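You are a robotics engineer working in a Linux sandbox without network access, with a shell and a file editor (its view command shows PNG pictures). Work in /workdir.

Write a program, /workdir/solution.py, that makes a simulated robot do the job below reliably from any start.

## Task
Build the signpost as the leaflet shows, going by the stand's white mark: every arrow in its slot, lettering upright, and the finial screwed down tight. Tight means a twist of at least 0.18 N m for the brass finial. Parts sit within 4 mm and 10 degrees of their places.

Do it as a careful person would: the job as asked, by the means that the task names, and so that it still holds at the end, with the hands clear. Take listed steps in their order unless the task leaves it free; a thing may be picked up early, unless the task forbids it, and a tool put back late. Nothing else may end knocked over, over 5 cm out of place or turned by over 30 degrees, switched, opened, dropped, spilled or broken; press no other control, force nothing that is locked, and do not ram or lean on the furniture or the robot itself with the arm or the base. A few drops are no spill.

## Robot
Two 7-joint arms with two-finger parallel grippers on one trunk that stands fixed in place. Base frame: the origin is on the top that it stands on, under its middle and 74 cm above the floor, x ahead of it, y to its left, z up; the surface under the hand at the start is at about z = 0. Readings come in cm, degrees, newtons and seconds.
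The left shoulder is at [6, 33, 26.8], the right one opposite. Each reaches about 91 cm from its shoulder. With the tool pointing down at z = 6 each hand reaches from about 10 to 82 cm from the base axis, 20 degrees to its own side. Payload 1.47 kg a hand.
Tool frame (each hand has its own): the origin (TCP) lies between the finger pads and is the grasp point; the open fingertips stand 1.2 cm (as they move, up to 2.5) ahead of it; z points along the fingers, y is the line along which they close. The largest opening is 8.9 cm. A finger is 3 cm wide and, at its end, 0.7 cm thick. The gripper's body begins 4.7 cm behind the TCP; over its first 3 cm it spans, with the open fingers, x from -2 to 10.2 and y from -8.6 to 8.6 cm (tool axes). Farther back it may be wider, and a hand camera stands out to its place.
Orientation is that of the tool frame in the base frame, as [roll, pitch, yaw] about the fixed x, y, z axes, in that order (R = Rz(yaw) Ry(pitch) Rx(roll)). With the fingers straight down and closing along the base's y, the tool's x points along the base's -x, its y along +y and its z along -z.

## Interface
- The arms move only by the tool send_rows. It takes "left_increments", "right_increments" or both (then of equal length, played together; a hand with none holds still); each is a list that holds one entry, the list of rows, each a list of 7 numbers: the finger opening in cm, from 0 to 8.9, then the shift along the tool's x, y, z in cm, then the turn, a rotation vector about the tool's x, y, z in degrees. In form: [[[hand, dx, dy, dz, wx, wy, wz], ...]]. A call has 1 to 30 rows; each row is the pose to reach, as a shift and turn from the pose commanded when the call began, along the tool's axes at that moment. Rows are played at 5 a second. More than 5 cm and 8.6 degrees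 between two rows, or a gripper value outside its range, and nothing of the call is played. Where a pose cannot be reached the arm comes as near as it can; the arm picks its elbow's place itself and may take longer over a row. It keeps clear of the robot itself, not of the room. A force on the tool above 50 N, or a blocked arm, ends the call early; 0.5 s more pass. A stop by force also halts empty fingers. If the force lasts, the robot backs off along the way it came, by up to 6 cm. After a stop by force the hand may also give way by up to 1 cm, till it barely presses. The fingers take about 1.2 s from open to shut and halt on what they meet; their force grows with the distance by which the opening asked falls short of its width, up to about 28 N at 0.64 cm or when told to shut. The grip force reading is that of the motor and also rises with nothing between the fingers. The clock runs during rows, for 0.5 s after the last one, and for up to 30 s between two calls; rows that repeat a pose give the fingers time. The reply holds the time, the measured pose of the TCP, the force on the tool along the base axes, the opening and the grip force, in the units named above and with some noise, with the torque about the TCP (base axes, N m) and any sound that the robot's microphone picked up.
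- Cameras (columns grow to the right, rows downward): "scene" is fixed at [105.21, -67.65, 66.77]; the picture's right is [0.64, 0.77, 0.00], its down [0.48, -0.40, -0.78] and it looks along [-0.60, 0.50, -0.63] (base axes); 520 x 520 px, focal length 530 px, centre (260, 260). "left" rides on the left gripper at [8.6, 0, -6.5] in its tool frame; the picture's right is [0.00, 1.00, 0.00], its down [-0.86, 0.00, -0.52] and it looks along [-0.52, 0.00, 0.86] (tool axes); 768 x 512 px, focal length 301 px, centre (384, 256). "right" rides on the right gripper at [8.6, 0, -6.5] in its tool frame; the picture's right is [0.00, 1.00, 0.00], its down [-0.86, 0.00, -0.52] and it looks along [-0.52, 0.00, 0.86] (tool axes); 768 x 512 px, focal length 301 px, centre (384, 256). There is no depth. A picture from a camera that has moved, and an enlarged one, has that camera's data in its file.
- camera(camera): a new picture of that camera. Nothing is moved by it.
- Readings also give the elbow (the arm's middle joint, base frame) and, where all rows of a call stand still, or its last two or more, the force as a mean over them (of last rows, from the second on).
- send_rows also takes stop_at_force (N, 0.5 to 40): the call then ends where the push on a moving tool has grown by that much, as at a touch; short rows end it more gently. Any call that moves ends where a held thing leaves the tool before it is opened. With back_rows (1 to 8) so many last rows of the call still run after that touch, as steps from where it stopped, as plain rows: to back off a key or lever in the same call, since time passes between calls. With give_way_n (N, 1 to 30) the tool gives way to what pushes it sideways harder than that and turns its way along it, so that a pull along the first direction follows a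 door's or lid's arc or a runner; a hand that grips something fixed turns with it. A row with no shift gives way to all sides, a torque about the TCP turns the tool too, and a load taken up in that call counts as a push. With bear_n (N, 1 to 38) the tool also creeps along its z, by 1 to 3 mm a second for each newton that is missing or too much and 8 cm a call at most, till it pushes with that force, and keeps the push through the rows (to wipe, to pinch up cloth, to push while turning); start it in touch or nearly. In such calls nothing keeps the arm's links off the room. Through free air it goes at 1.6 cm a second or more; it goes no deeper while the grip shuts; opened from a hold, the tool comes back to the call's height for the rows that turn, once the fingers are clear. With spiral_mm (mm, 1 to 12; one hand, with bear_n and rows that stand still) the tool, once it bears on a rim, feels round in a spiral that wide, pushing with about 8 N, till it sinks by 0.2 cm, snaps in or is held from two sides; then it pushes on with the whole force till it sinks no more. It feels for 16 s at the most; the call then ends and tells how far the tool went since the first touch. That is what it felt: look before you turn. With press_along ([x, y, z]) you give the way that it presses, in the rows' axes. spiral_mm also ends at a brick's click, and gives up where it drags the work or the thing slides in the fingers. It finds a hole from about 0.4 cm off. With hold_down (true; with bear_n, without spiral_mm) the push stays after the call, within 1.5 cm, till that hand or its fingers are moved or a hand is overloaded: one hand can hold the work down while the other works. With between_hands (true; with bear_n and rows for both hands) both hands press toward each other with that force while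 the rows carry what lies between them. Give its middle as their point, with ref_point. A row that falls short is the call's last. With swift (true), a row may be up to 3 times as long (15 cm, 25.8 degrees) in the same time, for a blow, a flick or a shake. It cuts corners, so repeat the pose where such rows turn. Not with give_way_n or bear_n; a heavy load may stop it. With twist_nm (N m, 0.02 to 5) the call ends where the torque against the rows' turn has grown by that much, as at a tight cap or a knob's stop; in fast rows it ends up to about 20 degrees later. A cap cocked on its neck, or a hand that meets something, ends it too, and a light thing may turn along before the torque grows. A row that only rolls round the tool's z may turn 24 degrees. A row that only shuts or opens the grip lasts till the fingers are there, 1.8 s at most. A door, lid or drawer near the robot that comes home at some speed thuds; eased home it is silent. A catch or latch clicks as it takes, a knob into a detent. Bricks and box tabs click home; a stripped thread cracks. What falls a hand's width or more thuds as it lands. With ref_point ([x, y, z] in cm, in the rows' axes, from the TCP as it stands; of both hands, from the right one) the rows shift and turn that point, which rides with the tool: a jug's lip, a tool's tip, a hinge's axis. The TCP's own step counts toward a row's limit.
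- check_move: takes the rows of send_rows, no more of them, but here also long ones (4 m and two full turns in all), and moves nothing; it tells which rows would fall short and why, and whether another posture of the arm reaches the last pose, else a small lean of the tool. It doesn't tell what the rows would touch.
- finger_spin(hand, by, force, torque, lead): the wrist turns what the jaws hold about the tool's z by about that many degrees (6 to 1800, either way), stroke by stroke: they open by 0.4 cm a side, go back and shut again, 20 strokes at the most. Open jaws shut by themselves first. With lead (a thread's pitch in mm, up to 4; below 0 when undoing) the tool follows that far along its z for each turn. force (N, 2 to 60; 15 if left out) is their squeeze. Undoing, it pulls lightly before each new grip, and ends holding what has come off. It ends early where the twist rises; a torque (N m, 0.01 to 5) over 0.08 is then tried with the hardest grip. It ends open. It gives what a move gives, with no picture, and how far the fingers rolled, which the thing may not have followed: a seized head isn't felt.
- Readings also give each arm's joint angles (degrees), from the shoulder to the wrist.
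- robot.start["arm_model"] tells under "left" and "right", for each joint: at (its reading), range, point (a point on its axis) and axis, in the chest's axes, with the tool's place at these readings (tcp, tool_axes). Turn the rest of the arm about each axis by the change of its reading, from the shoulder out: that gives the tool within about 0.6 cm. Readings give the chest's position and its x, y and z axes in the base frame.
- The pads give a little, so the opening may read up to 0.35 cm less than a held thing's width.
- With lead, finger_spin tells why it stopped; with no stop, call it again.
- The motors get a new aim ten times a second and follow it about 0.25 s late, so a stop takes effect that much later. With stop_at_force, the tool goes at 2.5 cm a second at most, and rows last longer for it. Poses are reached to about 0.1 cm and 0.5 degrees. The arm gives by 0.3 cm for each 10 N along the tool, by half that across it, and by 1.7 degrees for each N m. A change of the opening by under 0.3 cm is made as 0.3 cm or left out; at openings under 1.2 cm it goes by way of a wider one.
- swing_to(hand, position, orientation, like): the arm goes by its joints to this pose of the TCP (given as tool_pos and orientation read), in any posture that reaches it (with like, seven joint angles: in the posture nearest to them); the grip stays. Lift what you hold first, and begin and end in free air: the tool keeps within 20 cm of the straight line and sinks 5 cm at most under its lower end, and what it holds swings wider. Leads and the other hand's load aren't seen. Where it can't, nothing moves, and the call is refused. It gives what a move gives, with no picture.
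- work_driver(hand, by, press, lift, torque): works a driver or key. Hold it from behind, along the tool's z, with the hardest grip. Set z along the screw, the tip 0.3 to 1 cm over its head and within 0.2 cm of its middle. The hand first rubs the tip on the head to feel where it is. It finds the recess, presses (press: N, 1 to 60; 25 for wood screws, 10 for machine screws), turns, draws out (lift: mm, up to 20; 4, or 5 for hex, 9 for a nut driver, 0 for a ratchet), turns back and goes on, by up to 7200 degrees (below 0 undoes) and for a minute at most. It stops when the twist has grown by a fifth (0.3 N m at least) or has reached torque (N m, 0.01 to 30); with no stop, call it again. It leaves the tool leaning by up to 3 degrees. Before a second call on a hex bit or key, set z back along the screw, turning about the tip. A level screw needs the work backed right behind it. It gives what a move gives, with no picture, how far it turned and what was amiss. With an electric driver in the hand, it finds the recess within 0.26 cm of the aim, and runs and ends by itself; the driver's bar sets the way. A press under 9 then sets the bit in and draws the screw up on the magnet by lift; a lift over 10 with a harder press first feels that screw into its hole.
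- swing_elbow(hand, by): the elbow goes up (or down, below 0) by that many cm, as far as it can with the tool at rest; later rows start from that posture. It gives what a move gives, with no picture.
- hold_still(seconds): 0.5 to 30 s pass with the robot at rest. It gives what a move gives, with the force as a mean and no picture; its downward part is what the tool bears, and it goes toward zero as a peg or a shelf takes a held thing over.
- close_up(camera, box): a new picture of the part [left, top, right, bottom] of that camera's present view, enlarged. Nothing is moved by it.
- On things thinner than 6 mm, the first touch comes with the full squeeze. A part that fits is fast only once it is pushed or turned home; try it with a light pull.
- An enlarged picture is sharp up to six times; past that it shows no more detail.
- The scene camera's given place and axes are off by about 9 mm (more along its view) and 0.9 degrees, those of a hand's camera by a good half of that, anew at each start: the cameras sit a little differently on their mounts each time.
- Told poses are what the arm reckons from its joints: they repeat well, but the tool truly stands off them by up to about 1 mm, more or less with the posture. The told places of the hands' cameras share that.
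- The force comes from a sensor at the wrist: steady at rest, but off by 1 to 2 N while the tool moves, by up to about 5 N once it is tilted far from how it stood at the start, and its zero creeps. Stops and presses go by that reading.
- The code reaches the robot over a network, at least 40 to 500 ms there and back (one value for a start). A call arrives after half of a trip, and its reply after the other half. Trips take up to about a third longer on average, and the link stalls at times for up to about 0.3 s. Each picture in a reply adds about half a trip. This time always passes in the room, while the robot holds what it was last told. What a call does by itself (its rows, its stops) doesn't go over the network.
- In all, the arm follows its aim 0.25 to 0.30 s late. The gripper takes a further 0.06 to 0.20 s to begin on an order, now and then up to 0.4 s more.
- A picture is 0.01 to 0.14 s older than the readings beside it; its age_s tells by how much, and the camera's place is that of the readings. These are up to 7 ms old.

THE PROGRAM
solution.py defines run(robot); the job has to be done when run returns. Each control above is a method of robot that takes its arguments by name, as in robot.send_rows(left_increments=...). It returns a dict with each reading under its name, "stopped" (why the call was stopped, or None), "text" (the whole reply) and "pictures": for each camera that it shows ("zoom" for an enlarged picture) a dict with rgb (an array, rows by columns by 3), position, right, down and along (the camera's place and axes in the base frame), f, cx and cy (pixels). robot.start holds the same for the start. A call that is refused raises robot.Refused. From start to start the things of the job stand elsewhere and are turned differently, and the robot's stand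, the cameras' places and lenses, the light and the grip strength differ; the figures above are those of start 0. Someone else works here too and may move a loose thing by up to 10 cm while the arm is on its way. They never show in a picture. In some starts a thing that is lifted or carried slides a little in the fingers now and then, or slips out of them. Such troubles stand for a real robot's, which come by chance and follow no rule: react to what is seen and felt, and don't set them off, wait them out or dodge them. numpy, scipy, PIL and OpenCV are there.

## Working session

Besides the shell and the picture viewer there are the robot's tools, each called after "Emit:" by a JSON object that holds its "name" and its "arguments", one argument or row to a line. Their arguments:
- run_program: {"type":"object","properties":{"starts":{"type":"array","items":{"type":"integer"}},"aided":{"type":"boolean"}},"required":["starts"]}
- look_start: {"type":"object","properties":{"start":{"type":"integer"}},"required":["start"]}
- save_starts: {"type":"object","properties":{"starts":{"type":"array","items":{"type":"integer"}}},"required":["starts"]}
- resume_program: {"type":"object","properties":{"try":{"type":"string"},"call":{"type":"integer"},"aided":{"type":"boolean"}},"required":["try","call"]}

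Start 0 reads:
clock: 0.0
left_tool_pos: [46.31, 0.15, 28.36]
left_orientation: [180.0, 0.0, -179.9]
left_ft_force: [0.0, 0.0, 0.0]
left_wrist_torque: [0.0, 0.0, 0.0]
left_opening: 8.88
left_grasp_force: 0.0
left_joint angles: [26.7, 8.3, 13.5, 97.9, -2.0, 74.0, -139.3]
left_elbow: [13.69, 27.69, 55.1]
right_tool_pos: [37.2, -27.52, 31.32]
right_orientation: [180.0, -0.1, 180.0]
right_ft_force: [0.0, 0.0, 0.0]
right_wrist_torque: [0.0, 0.0, 0.0]
right_opening: 8.88
right_grasp_force: 0.1
right_joint angles: [61.3, -42.5, -36.1, 130.8, -23.4, 86.1, -145.2]
right_elbow: [0.71, -49.08, 51.29]
chest position: [-0.0, 0.02, 26.8]
chest axes: [[1.0, 0.0004, 0.0], [-0.0004, 1.0, 0.0], [0.0, 0.0, 1.0]]
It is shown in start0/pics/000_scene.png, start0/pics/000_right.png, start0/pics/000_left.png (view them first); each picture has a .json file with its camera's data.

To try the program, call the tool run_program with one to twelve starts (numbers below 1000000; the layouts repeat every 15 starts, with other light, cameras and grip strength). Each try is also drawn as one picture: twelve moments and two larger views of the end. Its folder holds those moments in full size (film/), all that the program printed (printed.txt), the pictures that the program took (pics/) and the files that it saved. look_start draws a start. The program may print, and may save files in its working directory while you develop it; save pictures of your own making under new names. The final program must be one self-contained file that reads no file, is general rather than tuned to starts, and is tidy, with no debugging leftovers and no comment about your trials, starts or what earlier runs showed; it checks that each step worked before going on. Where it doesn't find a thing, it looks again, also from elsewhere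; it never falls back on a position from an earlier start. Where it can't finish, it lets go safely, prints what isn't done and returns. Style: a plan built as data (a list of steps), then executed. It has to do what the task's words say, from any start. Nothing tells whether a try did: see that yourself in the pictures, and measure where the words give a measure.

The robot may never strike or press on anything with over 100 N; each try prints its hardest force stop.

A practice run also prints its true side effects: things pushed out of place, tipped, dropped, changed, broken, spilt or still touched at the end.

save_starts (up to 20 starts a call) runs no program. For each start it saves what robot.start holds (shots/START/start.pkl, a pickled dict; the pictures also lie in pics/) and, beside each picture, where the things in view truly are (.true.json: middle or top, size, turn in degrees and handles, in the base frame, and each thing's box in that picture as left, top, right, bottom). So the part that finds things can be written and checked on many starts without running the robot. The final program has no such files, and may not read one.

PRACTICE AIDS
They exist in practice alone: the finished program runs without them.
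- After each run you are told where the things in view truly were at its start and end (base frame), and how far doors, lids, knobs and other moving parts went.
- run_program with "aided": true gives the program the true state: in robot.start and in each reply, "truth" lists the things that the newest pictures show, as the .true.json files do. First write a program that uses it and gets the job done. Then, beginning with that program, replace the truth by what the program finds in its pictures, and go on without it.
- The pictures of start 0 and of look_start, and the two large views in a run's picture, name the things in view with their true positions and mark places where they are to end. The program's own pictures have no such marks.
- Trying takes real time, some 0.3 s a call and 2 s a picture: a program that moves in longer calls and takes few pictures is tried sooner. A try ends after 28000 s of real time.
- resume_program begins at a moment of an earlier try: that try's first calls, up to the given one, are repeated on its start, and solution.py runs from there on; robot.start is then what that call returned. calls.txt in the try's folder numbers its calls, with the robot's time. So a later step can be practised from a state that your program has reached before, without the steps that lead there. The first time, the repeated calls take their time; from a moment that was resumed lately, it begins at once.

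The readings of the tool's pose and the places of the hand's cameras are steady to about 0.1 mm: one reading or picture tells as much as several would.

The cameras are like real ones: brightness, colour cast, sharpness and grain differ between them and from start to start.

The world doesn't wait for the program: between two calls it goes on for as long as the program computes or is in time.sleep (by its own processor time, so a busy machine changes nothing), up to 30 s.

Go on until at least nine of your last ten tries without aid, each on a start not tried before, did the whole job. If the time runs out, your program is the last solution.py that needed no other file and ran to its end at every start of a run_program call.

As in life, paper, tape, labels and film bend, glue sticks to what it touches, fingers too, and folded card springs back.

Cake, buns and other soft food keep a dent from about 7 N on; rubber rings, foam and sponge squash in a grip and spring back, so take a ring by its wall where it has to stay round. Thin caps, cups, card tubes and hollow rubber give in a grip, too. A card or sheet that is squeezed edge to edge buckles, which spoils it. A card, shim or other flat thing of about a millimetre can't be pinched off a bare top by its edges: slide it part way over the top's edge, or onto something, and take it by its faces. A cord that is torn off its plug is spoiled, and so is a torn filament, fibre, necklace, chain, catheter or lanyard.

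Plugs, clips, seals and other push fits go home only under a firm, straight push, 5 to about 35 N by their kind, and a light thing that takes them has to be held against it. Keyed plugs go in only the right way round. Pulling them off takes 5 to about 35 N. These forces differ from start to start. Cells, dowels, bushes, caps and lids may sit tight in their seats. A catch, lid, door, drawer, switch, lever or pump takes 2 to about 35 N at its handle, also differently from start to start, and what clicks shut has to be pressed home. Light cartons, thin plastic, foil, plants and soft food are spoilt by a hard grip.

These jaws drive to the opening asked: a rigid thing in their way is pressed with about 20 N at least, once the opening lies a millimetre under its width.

```bash
cd /workdir; ls -laR . | head -50; for f in start0/pics/*.json; do echo $f; cat $f; echo; done; nproc; python3 -V
```

```text
.:
total 16
drwxr-xr-x  4 agent agent 4096 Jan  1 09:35 .
drwxr-xr-x 22 root  root  4096 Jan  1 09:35 ..
drwxr-xr-x  2 agent agent 4096 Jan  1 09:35 pics
drwxr-xr-x  3 agent agent 4096 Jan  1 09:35 start0

./pics:
total 8
drwxr-xr-x 2 agent agent 4096 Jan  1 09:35 .
drwxr-xr-x 4 agent agent 4096 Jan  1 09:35 ..

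./start0:
total 12
drwxr-xr-x 3 agent agent 4096 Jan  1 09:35 .
drwxr-xr-x 4 agent agent 4096 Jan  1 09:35 ..
drwxr-xr-x 2 agent agent 4096 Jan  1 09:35 pics

./start0/pics:
total 1356
drwxr-xr-x 2 agent agent   4096 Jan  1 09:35 .
drwxr-xr-x 3 agent agent   4096 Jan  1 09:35 ..
-rw-r--r-- 1 agent agent    188 Jan  1  1970 000_left.json
-rw-r--r-- 1 agent agent 466644 Jan  1  1970 000_left.png
-rw-r--r-- 1 agent agent    194 Jan  1  1970 000_right.json
-rw-r--r-- 1 agent agent 519588 Jan  1  1970 000_right.png
-rw-r--r-- 1 agent agent    196 Jan  1  1970 000_scene.json
-rw-r--r-- 1 agent agent 377924 Jan  1  1970 000_scene.png
start0/pics/000_left.json
{"position": [37.68, 0.22, 34.74], "right": [-0.0027, 1.0, 0.0006], "down": [0.856, 0.002, 0.5169], "along": [0.5169, 0.0019, -0.856], "f": 300.6, "cx": 384.0, "cy": 256.0, "age_s": 0.099}
start0/pics/000_right.json
{"position": [28.52, -27.52, 37.86], "right": [-0.0003, 1.0, 0.0008], "down": [0.8567, -0.0001, 0.5158], "along": [0.5158, 0.0008, -0.8567], "f": 300.6, "cx": 384.0, "cy": 256.0, "age_s": 0.108}
start0/pics/000_scene.json
{"position": [105.21, -67.65, 66.77], "right": [0.6424, 0.7664, 0.0], "down": [0.4799, -0.4023, -0.7797], "along": [-0.5975, 0.5009, -0.6262], "f": 530.5, "cx": 260.0, "cy": 260.0, "age_s": 0.123}
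2
Python 3.13.15
```

View /workdir/start0/pics/000_scene.png

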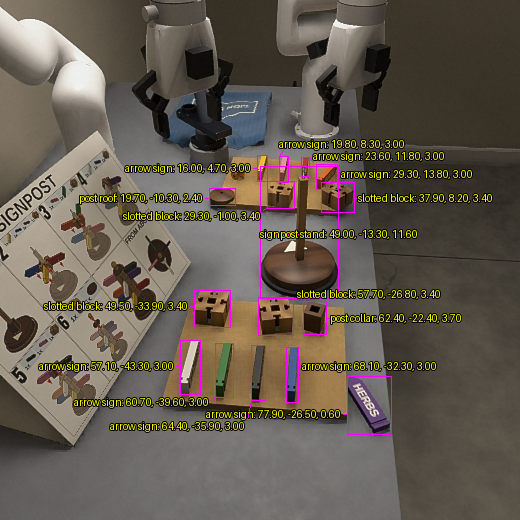

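View /workdir/start0/pics/000_right.png

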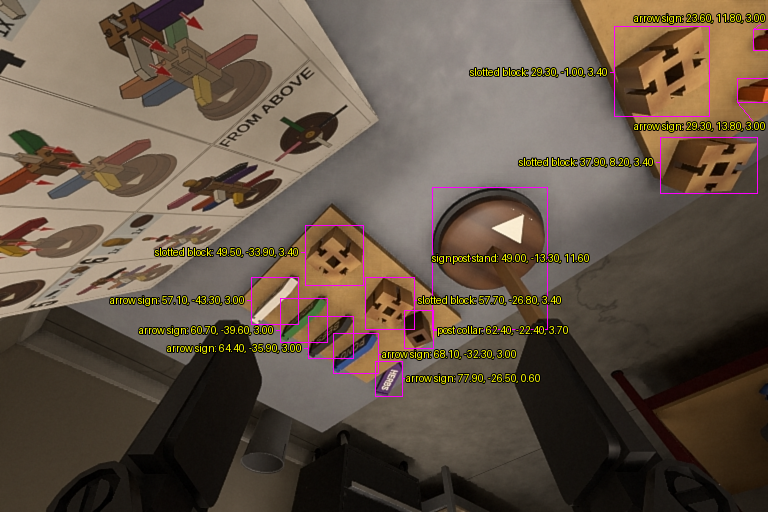

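View /workdir/start0/pics/000_left.png

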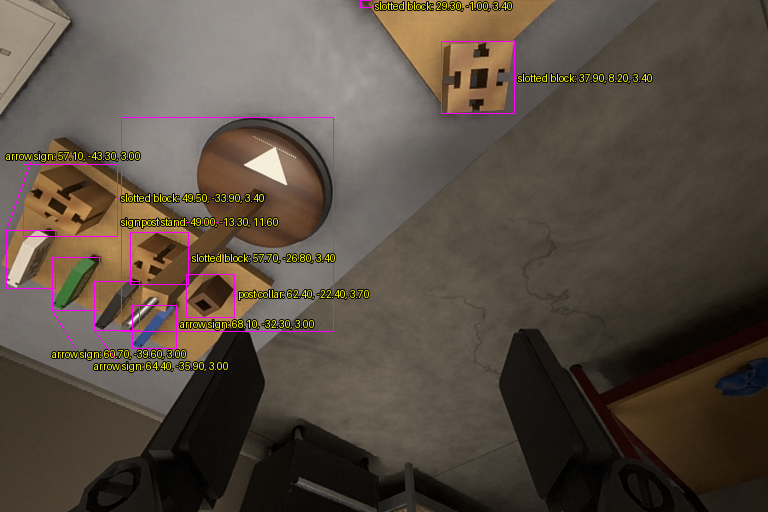

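Emit:
{"name": "save_starts", "arguments": {
  "starts": [0,1,2,3,4,5,6,7,8,9,10,11,12,13,14]
}}

```text
shots/0: start.pkl, pics/000_scene.true.json, pics/000_right.true.json, pics/000_left.true.json
shots/1: start.pkl, pics/000_scene.true.json, pics/000_right.true.json, pics/000_left.true.json
shots/2: start.pkl, pics/000_scene.true.json, pics/000_right.true.json, pics/000_left.true.json
shots/3: start.pkl, pics/000_scene.true.json, pics/000_right.true.json, pics/000_left.true.json
shots/4: start.pkl, pics/000_scene.true.json, pics/000_right.true.json, pics/000_left.true.json
shots/5: start.pkl, pics/000_scene.true.json, pics/000_right.true.json, pics/000_left.true.json
shots/6: start.pkl, pics/000_scene.true.json, pics/000_right.true.json, pics/000_left.true.json
shots/7: start.pkl, pics/000_scene.true.json, pics/000_right.true.json, pics/000_left.true.json
shots/8: start.pkl, pics/000_scene.true.json, pics/000_right.true.json, pics/000_left.true.json
shots/9: start.pkl, pics/000_scene.true.json, pics/000_right.true.json, pics/000_left.true.json
shots/10: start.pkl, pics/000_scene.true.json, pics/000_right.true.json, pics/000_left.true.json
shots/11: start.pkl, pics/000_scene.true.json, pics/000_right.true.json, pics/000_left.true.json
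shots/12: start.pkl, pics/000_scene.true.json, pics/000_right.true.json, pics/000_left.true.json
shots/13: start.pkl, pics/000_scene.true.json, pics/000_right.true.json, pics/000_left.true.json
shots/14: start.pkl, pics/000_scene.true.json, pics/000_right.true.json, pics/000_left.true.json
```

```bash
cd /workdir; ls -R shots/0; cat shots/0/pics/000_scene.true.json; echo; python3 -c "
import pickle
d=pickle.load(open('shots/0/start.pkl','rb'))
for k,v in d.items():
    if k=='pictures':
        for c,p in v.items(): print(c,{a:(b if a!='rgb' else b.shape) for a,b in p.items()})
    else: print(k,v)
"
```

```text
shots/0:
pics
start.pkl

shots/0/pics:
000_left.json
000_left.png
000_left.true.json
000_right.json
000_right.png
000_right.true.json
000_scene.json
000_scene.png
000_scene.true.json
{"time_s": 0.0, "things": [{"name": "signpost stand", "centre": [49.0, -13.3, 11.6], "size": [15.0, 15.0, 23.1], "yaw": -118.0, "tilt": 0, "foot_top_z": [0.0, 23.1], "box": [260, 166, 338, 298]}, {"name": "post collar", "centre": [62.4, -22.4, 3.7], "size": [3.0, 3.0, 4.0], "yaw": 120.0, "tilt": 0, "foot_top_z": [1.7, 5.7], "box": [303, 301, 326, 334]}, {"name": "slotted block", "centre": [57.7, -26.8, 3.4], "size": [5.0, 5.0, 3.4], "yaw": -122.0, "tilt": 0, "foot_top_z": [1.7, 5.1], "box": [258, 297, 293, 335]}, {"name": "slotted block", "centre": [37.9, 8.2, 3.4], "size": [5.0, 5.0, 3.4], "yaw": 3.0, "tilt": 0, "foot_top_z": [1.7, 5.1], "box": [321, 182, 354, 212]}, {"name": "slotted block", "centre": [49.5, -33.9, 3.4], "size": [5.0, 5.0, 3.4], "yaw": 132.0, "tilt": 0, "foot_top_z": [1.7, 5.1], "box": [194, 290, 230, 327]}, {"name": "slotted block", "centre": [29.3, -1.0, 3.4], "size": [5.0, 5.0, 3.4], "yaw": 36.0, "tilt": 0, "foot_top_z": [1.7, 5.1], "box": [267, 181, 294, 208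]}, {"name": "arrow sign", "centre": [23.6, 11.8, 3.0], "size": [9.5, 1.2, 2.6], "yaw": 133.0, "tilt": 0, "foot_top_z": [1.7, 4.3], "box": [301, 157, 309, 176]}, {"name": "arrow sign", "centre": [68.1, -32.3, 3.0], "size": [9.5, 1.2, 2.6], "yaw": 135.0, "tilt": 0, "foot_top_z": [1.7, 4.3], "box": [286, 347, 298, 402]}, {"name": "arrow sign", "centre": [16.0, 4.7, 3.0], "size": [9.5, 1.2, 2.6], "yaw": 133.0, "tilt": 0, "foot_top_z": [1.7, 4.3], "box": [257, 155, 267, 181]}, {"name": "arrow sign", "centre": [60.7, -39.6, 3.0], "size": [9.5, 1.2, 2.6], "yaw": 135.0, "tilt": 0, "foot_top_z": [1.7, 4.3], "box": [215, 343, 233, 397]}, {"name": "arrow sign", "centre": [29.3, 13.8, 3.0], "size": [9.5, 1.2, 2.6], "yaw": 111.0, "tilt": 0, "foot_top_z": [1.7, 4.3], "box": [316, 164, 337, 189]}, {"name": "arrow sign", "centre": [77.9, -26.5, 0.6], "size": [9.5, 1.2, 2.6], "yaw": 161.0, "tilt": 90, "foot_top_z": [0.0, 1.2], "box": [347, 376, 391, 434]}, {"name": "arrow sign", "centre": [57.1, -43.3, 3.0], "size": [9.5, 1.2, 2.6], "yaw": 135.0, "tilt": 0, "foot_top_z": [1.7, 4.3], "box": [180, 340, 200, 394]}, {"name": "arrow sign", "centre": [19.8, 8.3, 3.0], "size": [9.5, 1.2, 2.6], "yaw": 133.0, "tilt": 0, "foot_top_z": [1.7, 4.3], "box": [279, 156, 288, 182]}, {"name": "arrow sign", "centre": [64.4, -35.9, 3.0], "size": [9.5, 1.2, 2.6], "yaw": 135.0, "tilt": 0, "foot_top_z": [1.7, 4.3], "box": [251, 345, 265, 400]}, {"name": "post roof", "centre": [19.7, -10.3, 2.4], "size": [5.8, 5.8, 1.4], "yaw": 6.0, "tilt": 0, "foot_top_z": [1.7, 3.1], "box": [209, 188, 235, 205]}]}
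stopped None
text clock: 0.0
left_tool_pos: [46.31, 0.15, 28.36]
left_orientation: [180.0, 0.0, -179.9]
left_ft_force: [0.0, 0.0, 0.0]
left_wrist_torque: [0.0, 0.0, 0.0]
left_opening: 8.88
left_grasp_force: 0.0
left_joint angles: [26.7, 8.3, 13.5, 97.9, -2.0, 74.0, -139.3]
left_elbow: [13.69, 27.69, 55.1]
right_tool_pos: [37.2, -27.52, 31.32]
right_orientation: [180.0, -0.1, 180.0]
right_ft_force: [0.0, 0.0, 0.0]
right_wrist_torque: [0.0, 0.0, 0.0]
right_opening: 8.88
right_grasp_force: 0.1
right_joint angles: [61.3, -42.5, -36.1, 130.8, -23.4, 86.1, -145.2]
right_elbow: [0.71, -49.08, 51.29]
chest position: [-0.0, 0.02, 26.8]
chest axes: [[1.0, 0.0004, 0.0], [-0.0004, 1.0, 0.0], [0.0, 0.0, 1.0]]
clock 0.0
left_tool_pos [46.31, 0.15, 28.36]
left_orientation [180.0, 0.0, -179.9]
left_ft_force [0.0, 0.0, 0.0]
left_wrist_torque [0.0, 0.0, 0.0]
left_opening 8.88
left_grasp_force 0.0
left_joint angles [26.7, 8.3, 13.5, 97.9, -2.0, 74.0, -139.3]
left_elbow [13.69, 27.69, 55.1]
right_tool_pos [37.2, -27.52, 31.32]
right_orientation [180.0, -0.1, 180.0]
right_ft_force [0.0, 0.0, 0.0]
right_wrist_torque [0.0, 0.0, 0.0]
right_opening 8.88
right_grasp_force 0.1
right_joint angles [61.3, -42.5, -36.1, 130.8, -23.4, 86.1, -145.2]
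right_elbow [0.71, -49.08, 51.29]
chest position [-0.0, 0.02, 26.8]
chest axes [[1.0, 0.0004, 0.0], [-0.0004, 1.0, 0.0], [0.0, 0.0, 1.0]]
scene {'position': array([105.21, -67.65,  66.77]), 'right': array([0.6424, 0.7664, 0.    ]), 'down': array([ 0.4799, -0.4023, -0.7797]), 'along': array([-0.5975,  0.5009, -0.6262]), 'f': 530.5, 'cx': 260.0, 'cy': 260.0, 'age_s': 0.123, 'rgb': (520, 520, 3)}
right {'position': array([ 28.52, -27.52,  37.86]), 'right': array([-3.e-04,  1.e+00,  8.e-04]), 'down': array([ 8.567e-01, -1.000e-04,  5.158e-01]), 'along': array([ 5.158e-01,  8.000e-04, -8.567e-01]), 'f': 300.6, 'cx': 384.0, 'cy': 256.0, 'age_s': 0.108, 'rgb': (512, 768, 3)}
left {'position': array([37.68,  0.22, 34.74]), 'right': array([-2.7e-03,  1.0e+00,  6.0e-04]), 'down': array([0.856 , 0.002 , 0.5169]), 'along': array([ 0.5169,  0.0019, -0.856 ]), 'f': 300.6, 'cx': 384.0, 'cy': 256.0, 'age_s': 0.099, 'rgb': (512, 768, 3)}
arm_model {'left': {'at': [26.74, 8.33, 13.51, 97.92, -2.03, 73.96, -139.29], 'range': [[-175.0, 175.0], [-116.0, 118.0], [-175.0, 175.0], [-3.0, 181.0], [-175.0, 175.0], [-95.0, 178.0], [-175.0, 175.0]], 'point': [[6.0, 33.0, 0.0], [6.0, 33.0, 0.0], [9.79, 31.09, 28.99], [13.75, 27.72, 28.25], [40.52, 5.08, 26.25], [40.52, 5.08, 26.25], [46.29, 0.13, 16.55]], 'axis': [[0.0, 0.0, -1.0], [0.4499, 0.8931, 0.0], [-0.1294, 0.0652, -0.9895], [0.6439, 0.7644, -0.0338], [-0.7291, 0.6264, 0.2759], [0.6517, 0.7585, 0.0002], [-0.0004, 0.0001, 1.0]], 'slides': [False, False, False, False, False, False, False], 'tcp': [46.29, 0.13, 1.57], 'tool_axes': [[-1.0, -0.0007, -0.0004], [-0.0007, 1.0, -0.0001], [0.0004, -0.0001, -1.0]]}, 'right': {'at': [61.27, -42.45, -36.1, 130.81, -23.44, 86.06, -145.22], 'range': [[-175.0, 175.0], [-116.0, 118.0], [-175.0, 175.0], [-3.0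, 181.0], [-175.0, 175.0], [-95.0, 178.0], [-175.0, 175.0]], 'point': [[6.0, -33.0, 0.0], [6.0, -33.0, 0.0], [-3.51, -50.34, 21.62], [0.71, -49.09, 24.49], [30.96, -31.88, 29.2], [30.96, -31.88, 29.2], [37.2, -27.55, 19.5]], 'axis': [[0.0, 0.0, 1.0], [-0.8769, 0.4806, 0.0], [-0.3244, -0.5919, 0.7378], [-0.4996, 0.7696, 0.3977], [0.82, 0.5682, -0.0694], [-0.5695, 0.822, 0.001], [-0.0011, 0.0005, -1.0]], 'slides': [False, False, False, False, False, False, False], 'tcp': [37.18, -27.54, 4.52], 'tool_axes': [[-1.0, 0.0011, 0.0011], [0.0011, 1.0, 0.0005], [-0.0011, 0.0005, -1.0]]}}
```

```bash
cd /workdir; mkdir -p dev; cat > dev/montage.py <<'E'
import pickle,sys,numpy as np
from PIL import Image
def mont(imgs,cols,out):
    h=max(i.shape[0] for i in imgs); w=max(i.shape[1] for i in imgs)
    rows=(len(imgs)+cols-1)//cols
    M=np.zeros((rows*h,cols*w,3),np.uint8)
    for k,i in enumerate(imgs):
        M[(k//cols)*h:(k//cols)*h+i.shape[0],(k%cols)*w:(k%cols)*w+i.shape[1]]=i
    Image.fromarray(M).save(out)
if __name__=='__main__':
    for n,rg in enumerate([range(0,6),range(6,12),range(12,15)]):
        mont([pickle.load(open(f'shots/{s}/start.pkl','rb'))['pictures']['scene']['rgb'] for s in rg],3,f'dev/sc{n}.png')
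E
python3 dev/montage.py
python3 - <<'E'
import json,pickle
for s in range(15):
    th={}
    for c in ['scene','left','right']:
        for t in json.load(open(f'/workdir/shots/{s}/pics/000_{c}.true.json'))['things']:
            th[(t['name'],tuple(t['centre']))]=t
    d=pickle.load(open(f'/workdir/shots/{s}/start.pkl','rb'))
    print('==',s,d['left_tool_pos'],d['right_tool_pos'],d['chest position'],d['pictures']['scene']['position'])
    from collections import defaultdict
    g=defaultdict(list)
    for k,t in sorted(th.items()): g[(t['name'],tuple(t['size']))].append(f"({t['centre'][0]:.0f},{t['centre'][1]:.0f},{t['centre'][2]} y{t['yaw']:.0f}{' T%d'%t['tilt'] if t['tilt'] else ''})")
    for k,v in g.items(): print(' ',k,' '.join(v))
E
```

```text
== 0 [46.31, 0.15, 28.36] [37.2, -27.52, 31.32] [-0.0, 0.02, 26.8] [105.21 -67.65  66.77]
  ('arrow sign', (9.5, 1.2, 2.6)) (16,5,3.0 y133) (20,8,3.0 y133) (24,12,3.0 y133) (29,14,3.0 y111) (57,-43,3.0 y135) (61,-40,3.0 y135) (64,-36,3.0 y135) (68,-32,3.0 y135) (78,-26,0.6 y161 T90)
  ('post collar', (3.0, 3.0, 4.0)) (62,-22,3.7 y120)
  ('post roof', (5.8, 5.8, 1.4)) (20,-10,2.4 y6)
  ('signpost stand', (15.0, 15.0, 23.1)) (49,-13,11.6 y-118)
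  ('slotted block', (5.0, 5.0, 3.4)) (29,-1,3.4 y36) (38,8,3.4 y3) (50,-34,3.4 y132) (58,-27,3.4 y-122)
== 1 [46.25, 1.08, 29.42] [48.04, -43.38, 27.44] [-0.0, 0.01, 26.79] [ 76.49  26.73 140.81]
  ('arrow sign', (9.5, 1.2, 2.6)) (18,4,3.0 y126) (24,7,3.0 y126) (28,9,3.0 y-52) (31,15,3.0 y-61) (56,-45,3.0 y10) (61,-40,3.0 y135) (66,-36,3.0 y-44) (68,-32,3.0 y135) (72,-27,3.0 y-114)
  ('brass finial', (2.7, 2.7, 3.3)) (13,1,3.4 y135)
  ('post collar', (3.0, 3.0, 4.0)) (62,-21,3.7 y135)
  ('signpost stand', (15.0, 15.0, 23.1)) (46,-11,11.6 y16)
  ('slotted block', (5.0, 5.0, 3.4)) (30,-3,3.4 y-103) (38,8,3.4 y-118) (50,-34,3.4 y132) (56,-28,3.4 y139)
== 2 [52.97, 2.93, 28.75] [38.15, -41.36, 33.38] [-0.02, -0.02, 26.81] [ 67.54  24.84 146.27]
  ('arrow sign', (9.5, 1.2, 2.6)) (16,5,3.0 y135) (20,8,3.0 y135) (24,12,3.0 y135) (32,14,3.0 y59) (55,-48,0.6 y-47 T90) (62,-40,3.0 y134) (65,-37,3.0 y134) (69,-33,3.0 y134) (74,-28,3.0 y-50)
  ('post collar', (3.0, 3.0, 4.0)) (65,-23,3.7 y-146)
  ('post roof', (5.8, 5.8, 1.4)) (15,-14,0.7 y37)
  ('signpost stand', (15.0, 15.0, 23.1)) (43,-14,11.6 y32)
  ('slotted block', (5.0, 5.0, 3.4)) (28,0,3.4 y141) (43,6,2.6 y88 T27) (50,-34,3.4 y131) (57,-28,3.4 y138)
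== 3 [38.59, 6.74, 29.4] [40.53, -38.47, 31.03] [0.0, 0.01, 26.81] [ 72.85  -0.61 106.13]
  ('arrow sign', (9.5, 1.2, 2.6)) (16,4,3.0 y-53) (24,20,3.0 y-51) (26,11,3.0 y108) (57,-43,3.0 y135) (61,-40,3.0 y135) (64,-36,3.0 y135) (68,-32,3.0 y135) (79,-32,0.6 y77 T90)
  ('brass finial', (2.7, 2.7, 3.3)) (15,-3,3.0 y149 T83)
  ('post collar', (3.0, 3.0, 4.0)) (60,-23,3.7 y100)
  ('post roof', (5.8, 5.8, 1.4)) (18,-13,0.7 y24)
  ('signpost stand', (15.0, 15.0, 23.1)) (44,-9,11.6 y162)
  ('slotted block', (5.0, 5.0, 3.4)) (28,0,3.4 y141) (37,8,3.4 y68) (50,-34,3.4 y132) (56,-28,3.4 y139)
== 4 [38.94, 4.36, 31.76] [41.63, -33.4, 30.28] [-0.0, 0.0, 26.8] [ 81.81   6.29 141.49]
  ('arrow sign', (9.5, 1.2, 2.6)) (20,9,3.0 y140) (24,13,3.0 y140) (26,19,3.0 y85) (57,-46,3.0 y28) (61,-40,3.0 y135) (64,-36,3.0 y135) (68,-32,3.0 y135) (75,-28,3.0 y-35)
  ('leaflet', (42.0, 19.3, 26.5)) (35,-53,13.3 y142)
  ('post collar', (3.0, 3.0, 4.0)) (62,-21,3.7 y135)
  ('post roof', (5.8, 5.8, 1.4)) (24,-8,2.4 y63)
  ('signpost stand', (15.0, 15.0, 23.1)) (43,-16,11.6 y-164)
  ('slotted block', (5.0, 5.0, 3.4)) (30,-3,3.4 y113) (36,6,3.4 y14) (50,-34,3.4 y132) (56,-28,3.4 y139)
== 5 [39.07, 3.08, 28.05] [41.48, -33.61, 27.87] [-0.0, 0.01, 26.8] [123.1   -7.71  74.81]
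  ('arrow sign', (9.5, 1.2, 2.6)) (17,5,3.0 y134) (17,10,3.0 y130) (24,12,3.0 y134) (28,16,3.0 y134) (59,-47,3.0 y-53) (61,-40,3.0 y135) (64,-36,3.0 y135) (68,-32,3.0 y135) (74,-29,3.0 y85)
  ('post collar', (3.0, 3.0, 4.0)) (65,-23,3.7 y42)
  ('post roof', (5.8, 5.8, 1.4)) (22,-6,2.4 y134)
  ('signpost stand', (15.0, 15.0, 23.1)) (45,-14,11.6 y-140)
  ('slotted block', (5.0, 5.0, 3.4)) (26,1,3.4 y149) (39,8,3.4 y46) (50,-34,3.4 y132) (56,-28,3.4 y139)
== 6 [52.75, 8.38, 36.08] [39.82, -23.58, 33.64] [0.01, 0.01, 26.78] [ 64.86  13.04 143.02]
  ('arrow sign', (9.5, 1.2, 2.6)) (9,12,3.0 y136) (12,16,3.0 y136) (16,20,3.0 y136) (20,24,3.0 y136) (52,-41,3.0 y6) (54,-33,3.0 y135) (59,-29,3.0 y-57) (62,-26,3.0 y-45) (67,-22,3.0 y168)
  ('post collar', (3.0, 3.0, 4.0)) (58,-17,3.7 y-29)
  ('post roof', (5.8, 5.8, 1.4)) (11,-7,0.7 y92)
  ('signpost stand', (15.0, 15.0, 23.1)) (38,-1,11.6 y53)
  ('slotted block', (5.0, 5.0, 3.4)) (21,8,3.4 y142) (30,13,3.4 y71) (42,-27,3.4 y132) (49,-20,3.4 y139)
== 7 [38.95, 3.83, 32.56] [43.72, -46.87, 28.66] [-0.01, -0.0, 26.8] [ 83.76 -20.86 108.84]
  ('arrow sign', (9.5, 1.2, 2.6)) (12,6,3.0 y46) (20,8,3.0 y135) (20,15,3.0 y-58) (29,16,3.0 y157) (54,-49,0.6 y-50 T90) (60,-39,3.0 y134) (64,-36,3.0 y134) (68,-32,3.0 y134) (72,-29,3.0 y134)
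  ('post collar', (3.0, 3.0, 4.0)) (62,-21,3.7 y134)
  ('post roof', (5.8, 5.8, 1.4)) (16,-15,0.7 y-10)
  ('signpost stand', (15.0, 15.0, 23.1)) (43,-14,11.6 y-87)
  ('slotted block', (5.0, 5.0, 3.4)) (28,-1,3.4 y48) (39,8,3.4 y49) (49,-33,3.4 y131) (56,-27,3.4 y138)
== 8 [46.29, -0.58, 33.68] [47.08, -41.28, 27.68] [-0.0, 0.01, 26.79] [ 76.9   12.46 104.32]
  ('arrow sign', (9.5, 1.2, 2.6)) (16,5,3.0 y135) (20,8,3.0 y135) (24,12,3.0 y135) (28,16,3.0 y135) (58,-45,3.0 y111) (61,-40,3.0 y135) (64,-36,3.0 y135) (68,-32,3.0 y135) (72,-29,3.0 y135)
  ('brass finial', (2.7, 2.7, 3.3)) (16,-1,3.0 y-148 T82)
  ('post collar', (3.0, 3.0, 4.0)) (62,-21,3.7 y135)
  ('signpost stand', (15.0, 15.0, 23.1)) (43,-12,11.6 y177)
  ('slotted block', (5.0, 5.0, 3.4)) (26,1,3.4 y-15) (36,10,3.4 y-83) (50,-34,3.4 y132) (56,-28,3.4 y139)
== 9 [39.03, 3.09, 33.13] [34.6, -30.71, 34.11] [-0.02, -0.01, 26.8] [ 88.93  14.76 142.25]
  ('arrow sign', (9.5, 1.2, 2.6)) (16,5,3.0 y135) (20,16,3.0 y120) (20,8,3.0 y135) (25,19,3.0 y-55) (57,-43,3.0 y135) (61,-40,3.0 y135) (64,-36,3.0 y135) (68,-32,3.0 y135) (75,-36,2.5 y-35 T22)
  ('post collar', (3.0, 3.0, 4.0)) (64,-25,3.7 y-96)
  ('post roof', (5.8, 5.8, 1.4)) (22,-8,2.4 y-12)
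  ('signpost stand', (15.0, 15.0, 23.1)) (44,-10,11.6 y-139)
  ('slotted block', (5.0, 5.0, 3.4)) (29,3,3.4 y117) (37,7,3.4 y37) (51,-34,3.4 y130) (56,-28,3.4 y139)
== 10 [46.14, 3.58, 23.59] [36.21, -28.88, 34.6] [-0.02, -0.01, 26.79] [ 63.95  13.67 110.29]
  ('arrow sign', (9.5, 1.2, 2.6)) (14,8,3.0 y-38) (20,8,3.0 y-31) (24,11,3.0 y135) (29,12,3.0 y127) (57,-43,3.0 y135) (61,-40,3.0 y135) (64,-36,3.0 y135) (68,-32,3.0 y135) (78,-29,2.6 y-89 T22)
  ('post collar', (3.0, 3.0, 4.0)) (62,-21,3.7 y135)
  ('post roof', (5.8, 5.8, 1.4)) (18,-12,1.6 y-79 T20)
  ('signpost stand', (15.0, 15.0, 23.1)) (43,-11,11.6 y91)
  ('slotted block', (5.0, 5.0, 3.4)) (30,-0,3.4 y135) (39,7,3.4 y126) (50,-34,3.4 y132) (56,-28,3.4 y139)
== 11 [46.18, 2.28, 36.41] [35.38, -36.51, 32.09] [-0.01, 0.02, 26.8] [ 73.05 -15.46 109.  ]
  ('arrow sign', (9.5, 1.2, 2.6)) (16,5,3.0 y135) (17,10,3.0 y-37) (25,6,3.0 y-149) (55,-41,3.0 y134) (60,-39,3.0 y135) (64,-36,3.0 y135) (67,-32,3.0 y135) (79,-30,0.6 y-90 T90)
  ('brass finial', (2.7, 2.7, 3.3)) (10,6,3.0 y49 T83)
  ('post collar', (3.0, 3.0, 4.0)) (67,-27,3.7 y56)
  ('post roof', (5.8, 5.8, 1.4)) (22,-6,2.4 y135)
  ('signpost stand', (15.0, 15.0, 23.1)) (45,-11,11.6 y130)
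  ('slotted block', (5.0, 5.0, 3.4)) (28,0,3.4 y141) (35,6,3.4 y130) (49,-34,3.4 y132) (55,-27,3.4 y139)
== 12 [38.82, 5.21, 33.18] [44.15, -45.17, 30.04] [-0.0, -0.01, 26.79] [ 85.41 -11.05 108.49]
  ('arrow sign', (9.5, 1.2, 2.6)) (16,5,3.0 y135) (20,8,3.0 y135) (22,13,3.0 y136) (28,16,3.0 y135) (55,-42,3.0 y-23) (60,-37,3.0 y131) (64,-36,3.0 y133) (68,-33,3.0 y133) (73,-27,3.0 y-178)
  ('post collar', (3.0, 3.0, 4.0)) (61,-24,3.7 y123)
  ('post roof', (5.8, 5.8, 1.4)) (22,-6,2.4 y135)
  ('signpost stand', (15.0, 15.0, 23.1)) (45,-11,11.6 y105)
  ('slotted block', (5.0, 5.0, 3.4)) (28,0,3.4 y141) (38,6,3.4 y-169) (49,-34,3.4 y130) (56,-27,3.4 y137)
== 13 [46.28, 0.11, 25.66] [45.07, -44.99, 32.7] [0.01, -0.01, 26.79] [133.53 -61.12 101.52]
  ('arrow sign', (9.5, 1.2, 2.6)) (10,7,3.0 y-145) (20,8,3.0 y135) (24,12,3.0 y135) (25,18,3.0 y150) (59,-47,3.0 y103) (61,-40,3.0 y135) (64,-36,3.0 y135) (68,-32,3.0 y135) (77,-34,2.6 y97 T20)
  ('post collar', (3.0, 3.0, 4.0)) (62,-21,3.7 y135)
  ('post roof', (5.8, 5.8, 1.4)) (22,-6,2.4 y135)
  ('signpost stand', (15.0, 15.0, 23.1)) (47,-13,11.6 y-54)
  ('slotted block', (5.0, 5.0, 3.4)) (30,-2,3.4 y-95) (37,8,3.4 y100) (50,-34,3.4 y132) (59,-28,3.4 y-83)
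== 14 [45.59, 7.94, 26.27] [46.94, -36.86, 29.51] [0.0, 0.02, 26.81] [ 83.5    1.22 109.77]
  ('arrow sign', (9.5, 1.2, 2.6)) (16,5,3.0 y135) (25,19,3.0 y-12) (57,-43,3.0 y135) (61,-40,3.0 y135) (64,-36,3.0 y135) (70,-33,3.0 y-32) (78,-30,2.7 y-156 T19)
  ('brass finial', (2.7, 2.7, 3.3)) (10,3,3.0 y-76 T83)
  ('leaflet', (42.0, 19.3, 26.5)) (44,-55,13.3 y132)
  ('post collar', (3.0, 3.0, 4.0)) (62,-21,3.7 y135)
  ('post roof', (5.8, 5.8, 1.4)) (21,-9,2.4 y138)
  ('signpost stand', (15.0, 15.0, 23.1)) (47,-11,11.6 y-60)
  ('slotted block', (5.0, 5.0, 3.4)) (28,0,3.4 y141) (37,6,3.4 y-35) (50,-34,3.4 y132) (56,-27,3.4 y-55)
```

View /workdir/dev/sc0.png

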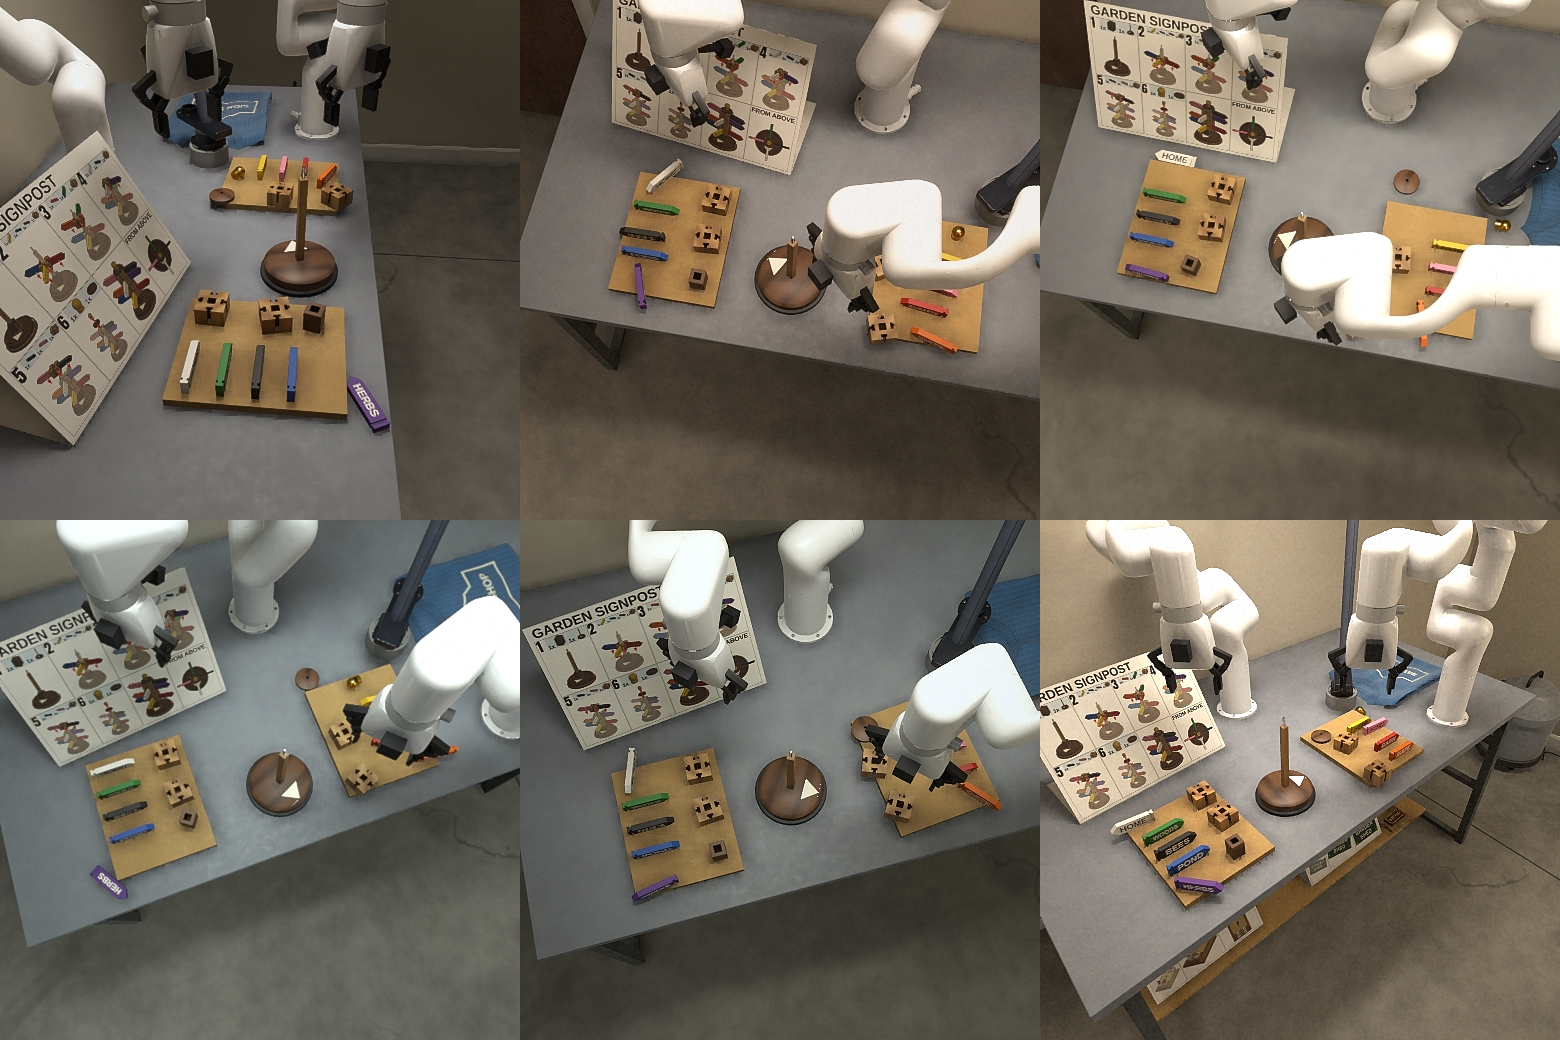

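View /workdir/dev/sc1.png

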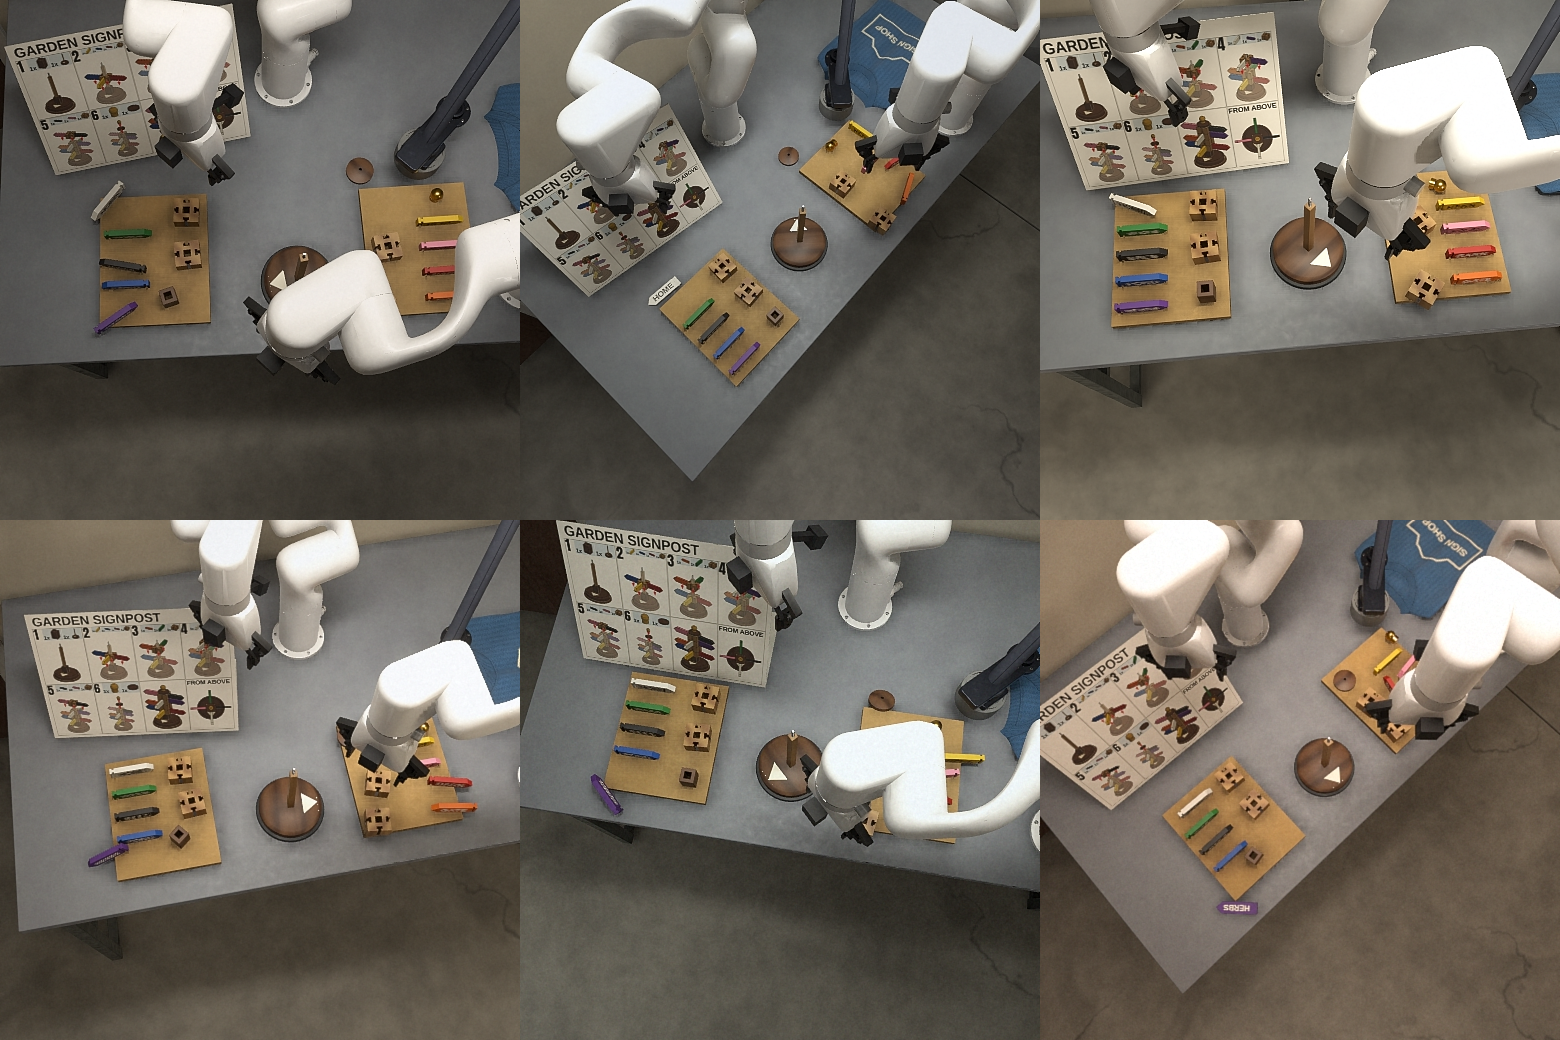

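View /workdir/dev/sc2.png

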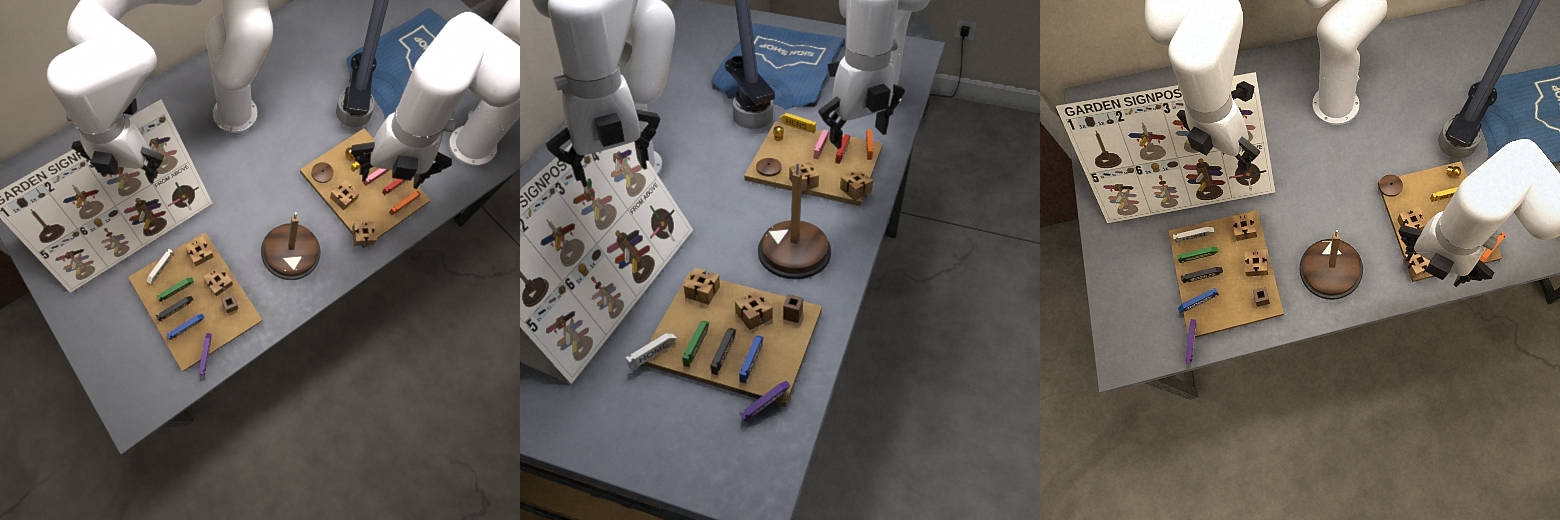

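```bash
cd /workdir; cat > solution.py <<'E'
import numpy as np, pickle
from PIL import Image
def run(robot):
    r=robot.close_up(camera='scene',box=[10,80,250,230])
    print(r['text'])
    print({k:v for k,v in r['pictures']['zoom'].items() if k!='rgb'}, r['pictures']['zoom']['rgb'].shape)
    for b in [[20,100,130,165],[130,100,240,165],[30,155,140,220],[135,155,245,220]]:
        r=robot.close_up(camera='scene',box=b)
        print({k:v for k,v in r['pictures']['zoom'].items() if k!='rgb'}, r['pictures']['zoom']['rgb'].shape)
    print(robot.start['truth'])
    print([m for m in dir(robot) if not m.startswith('_')])
E
```

```text
(no output)
```

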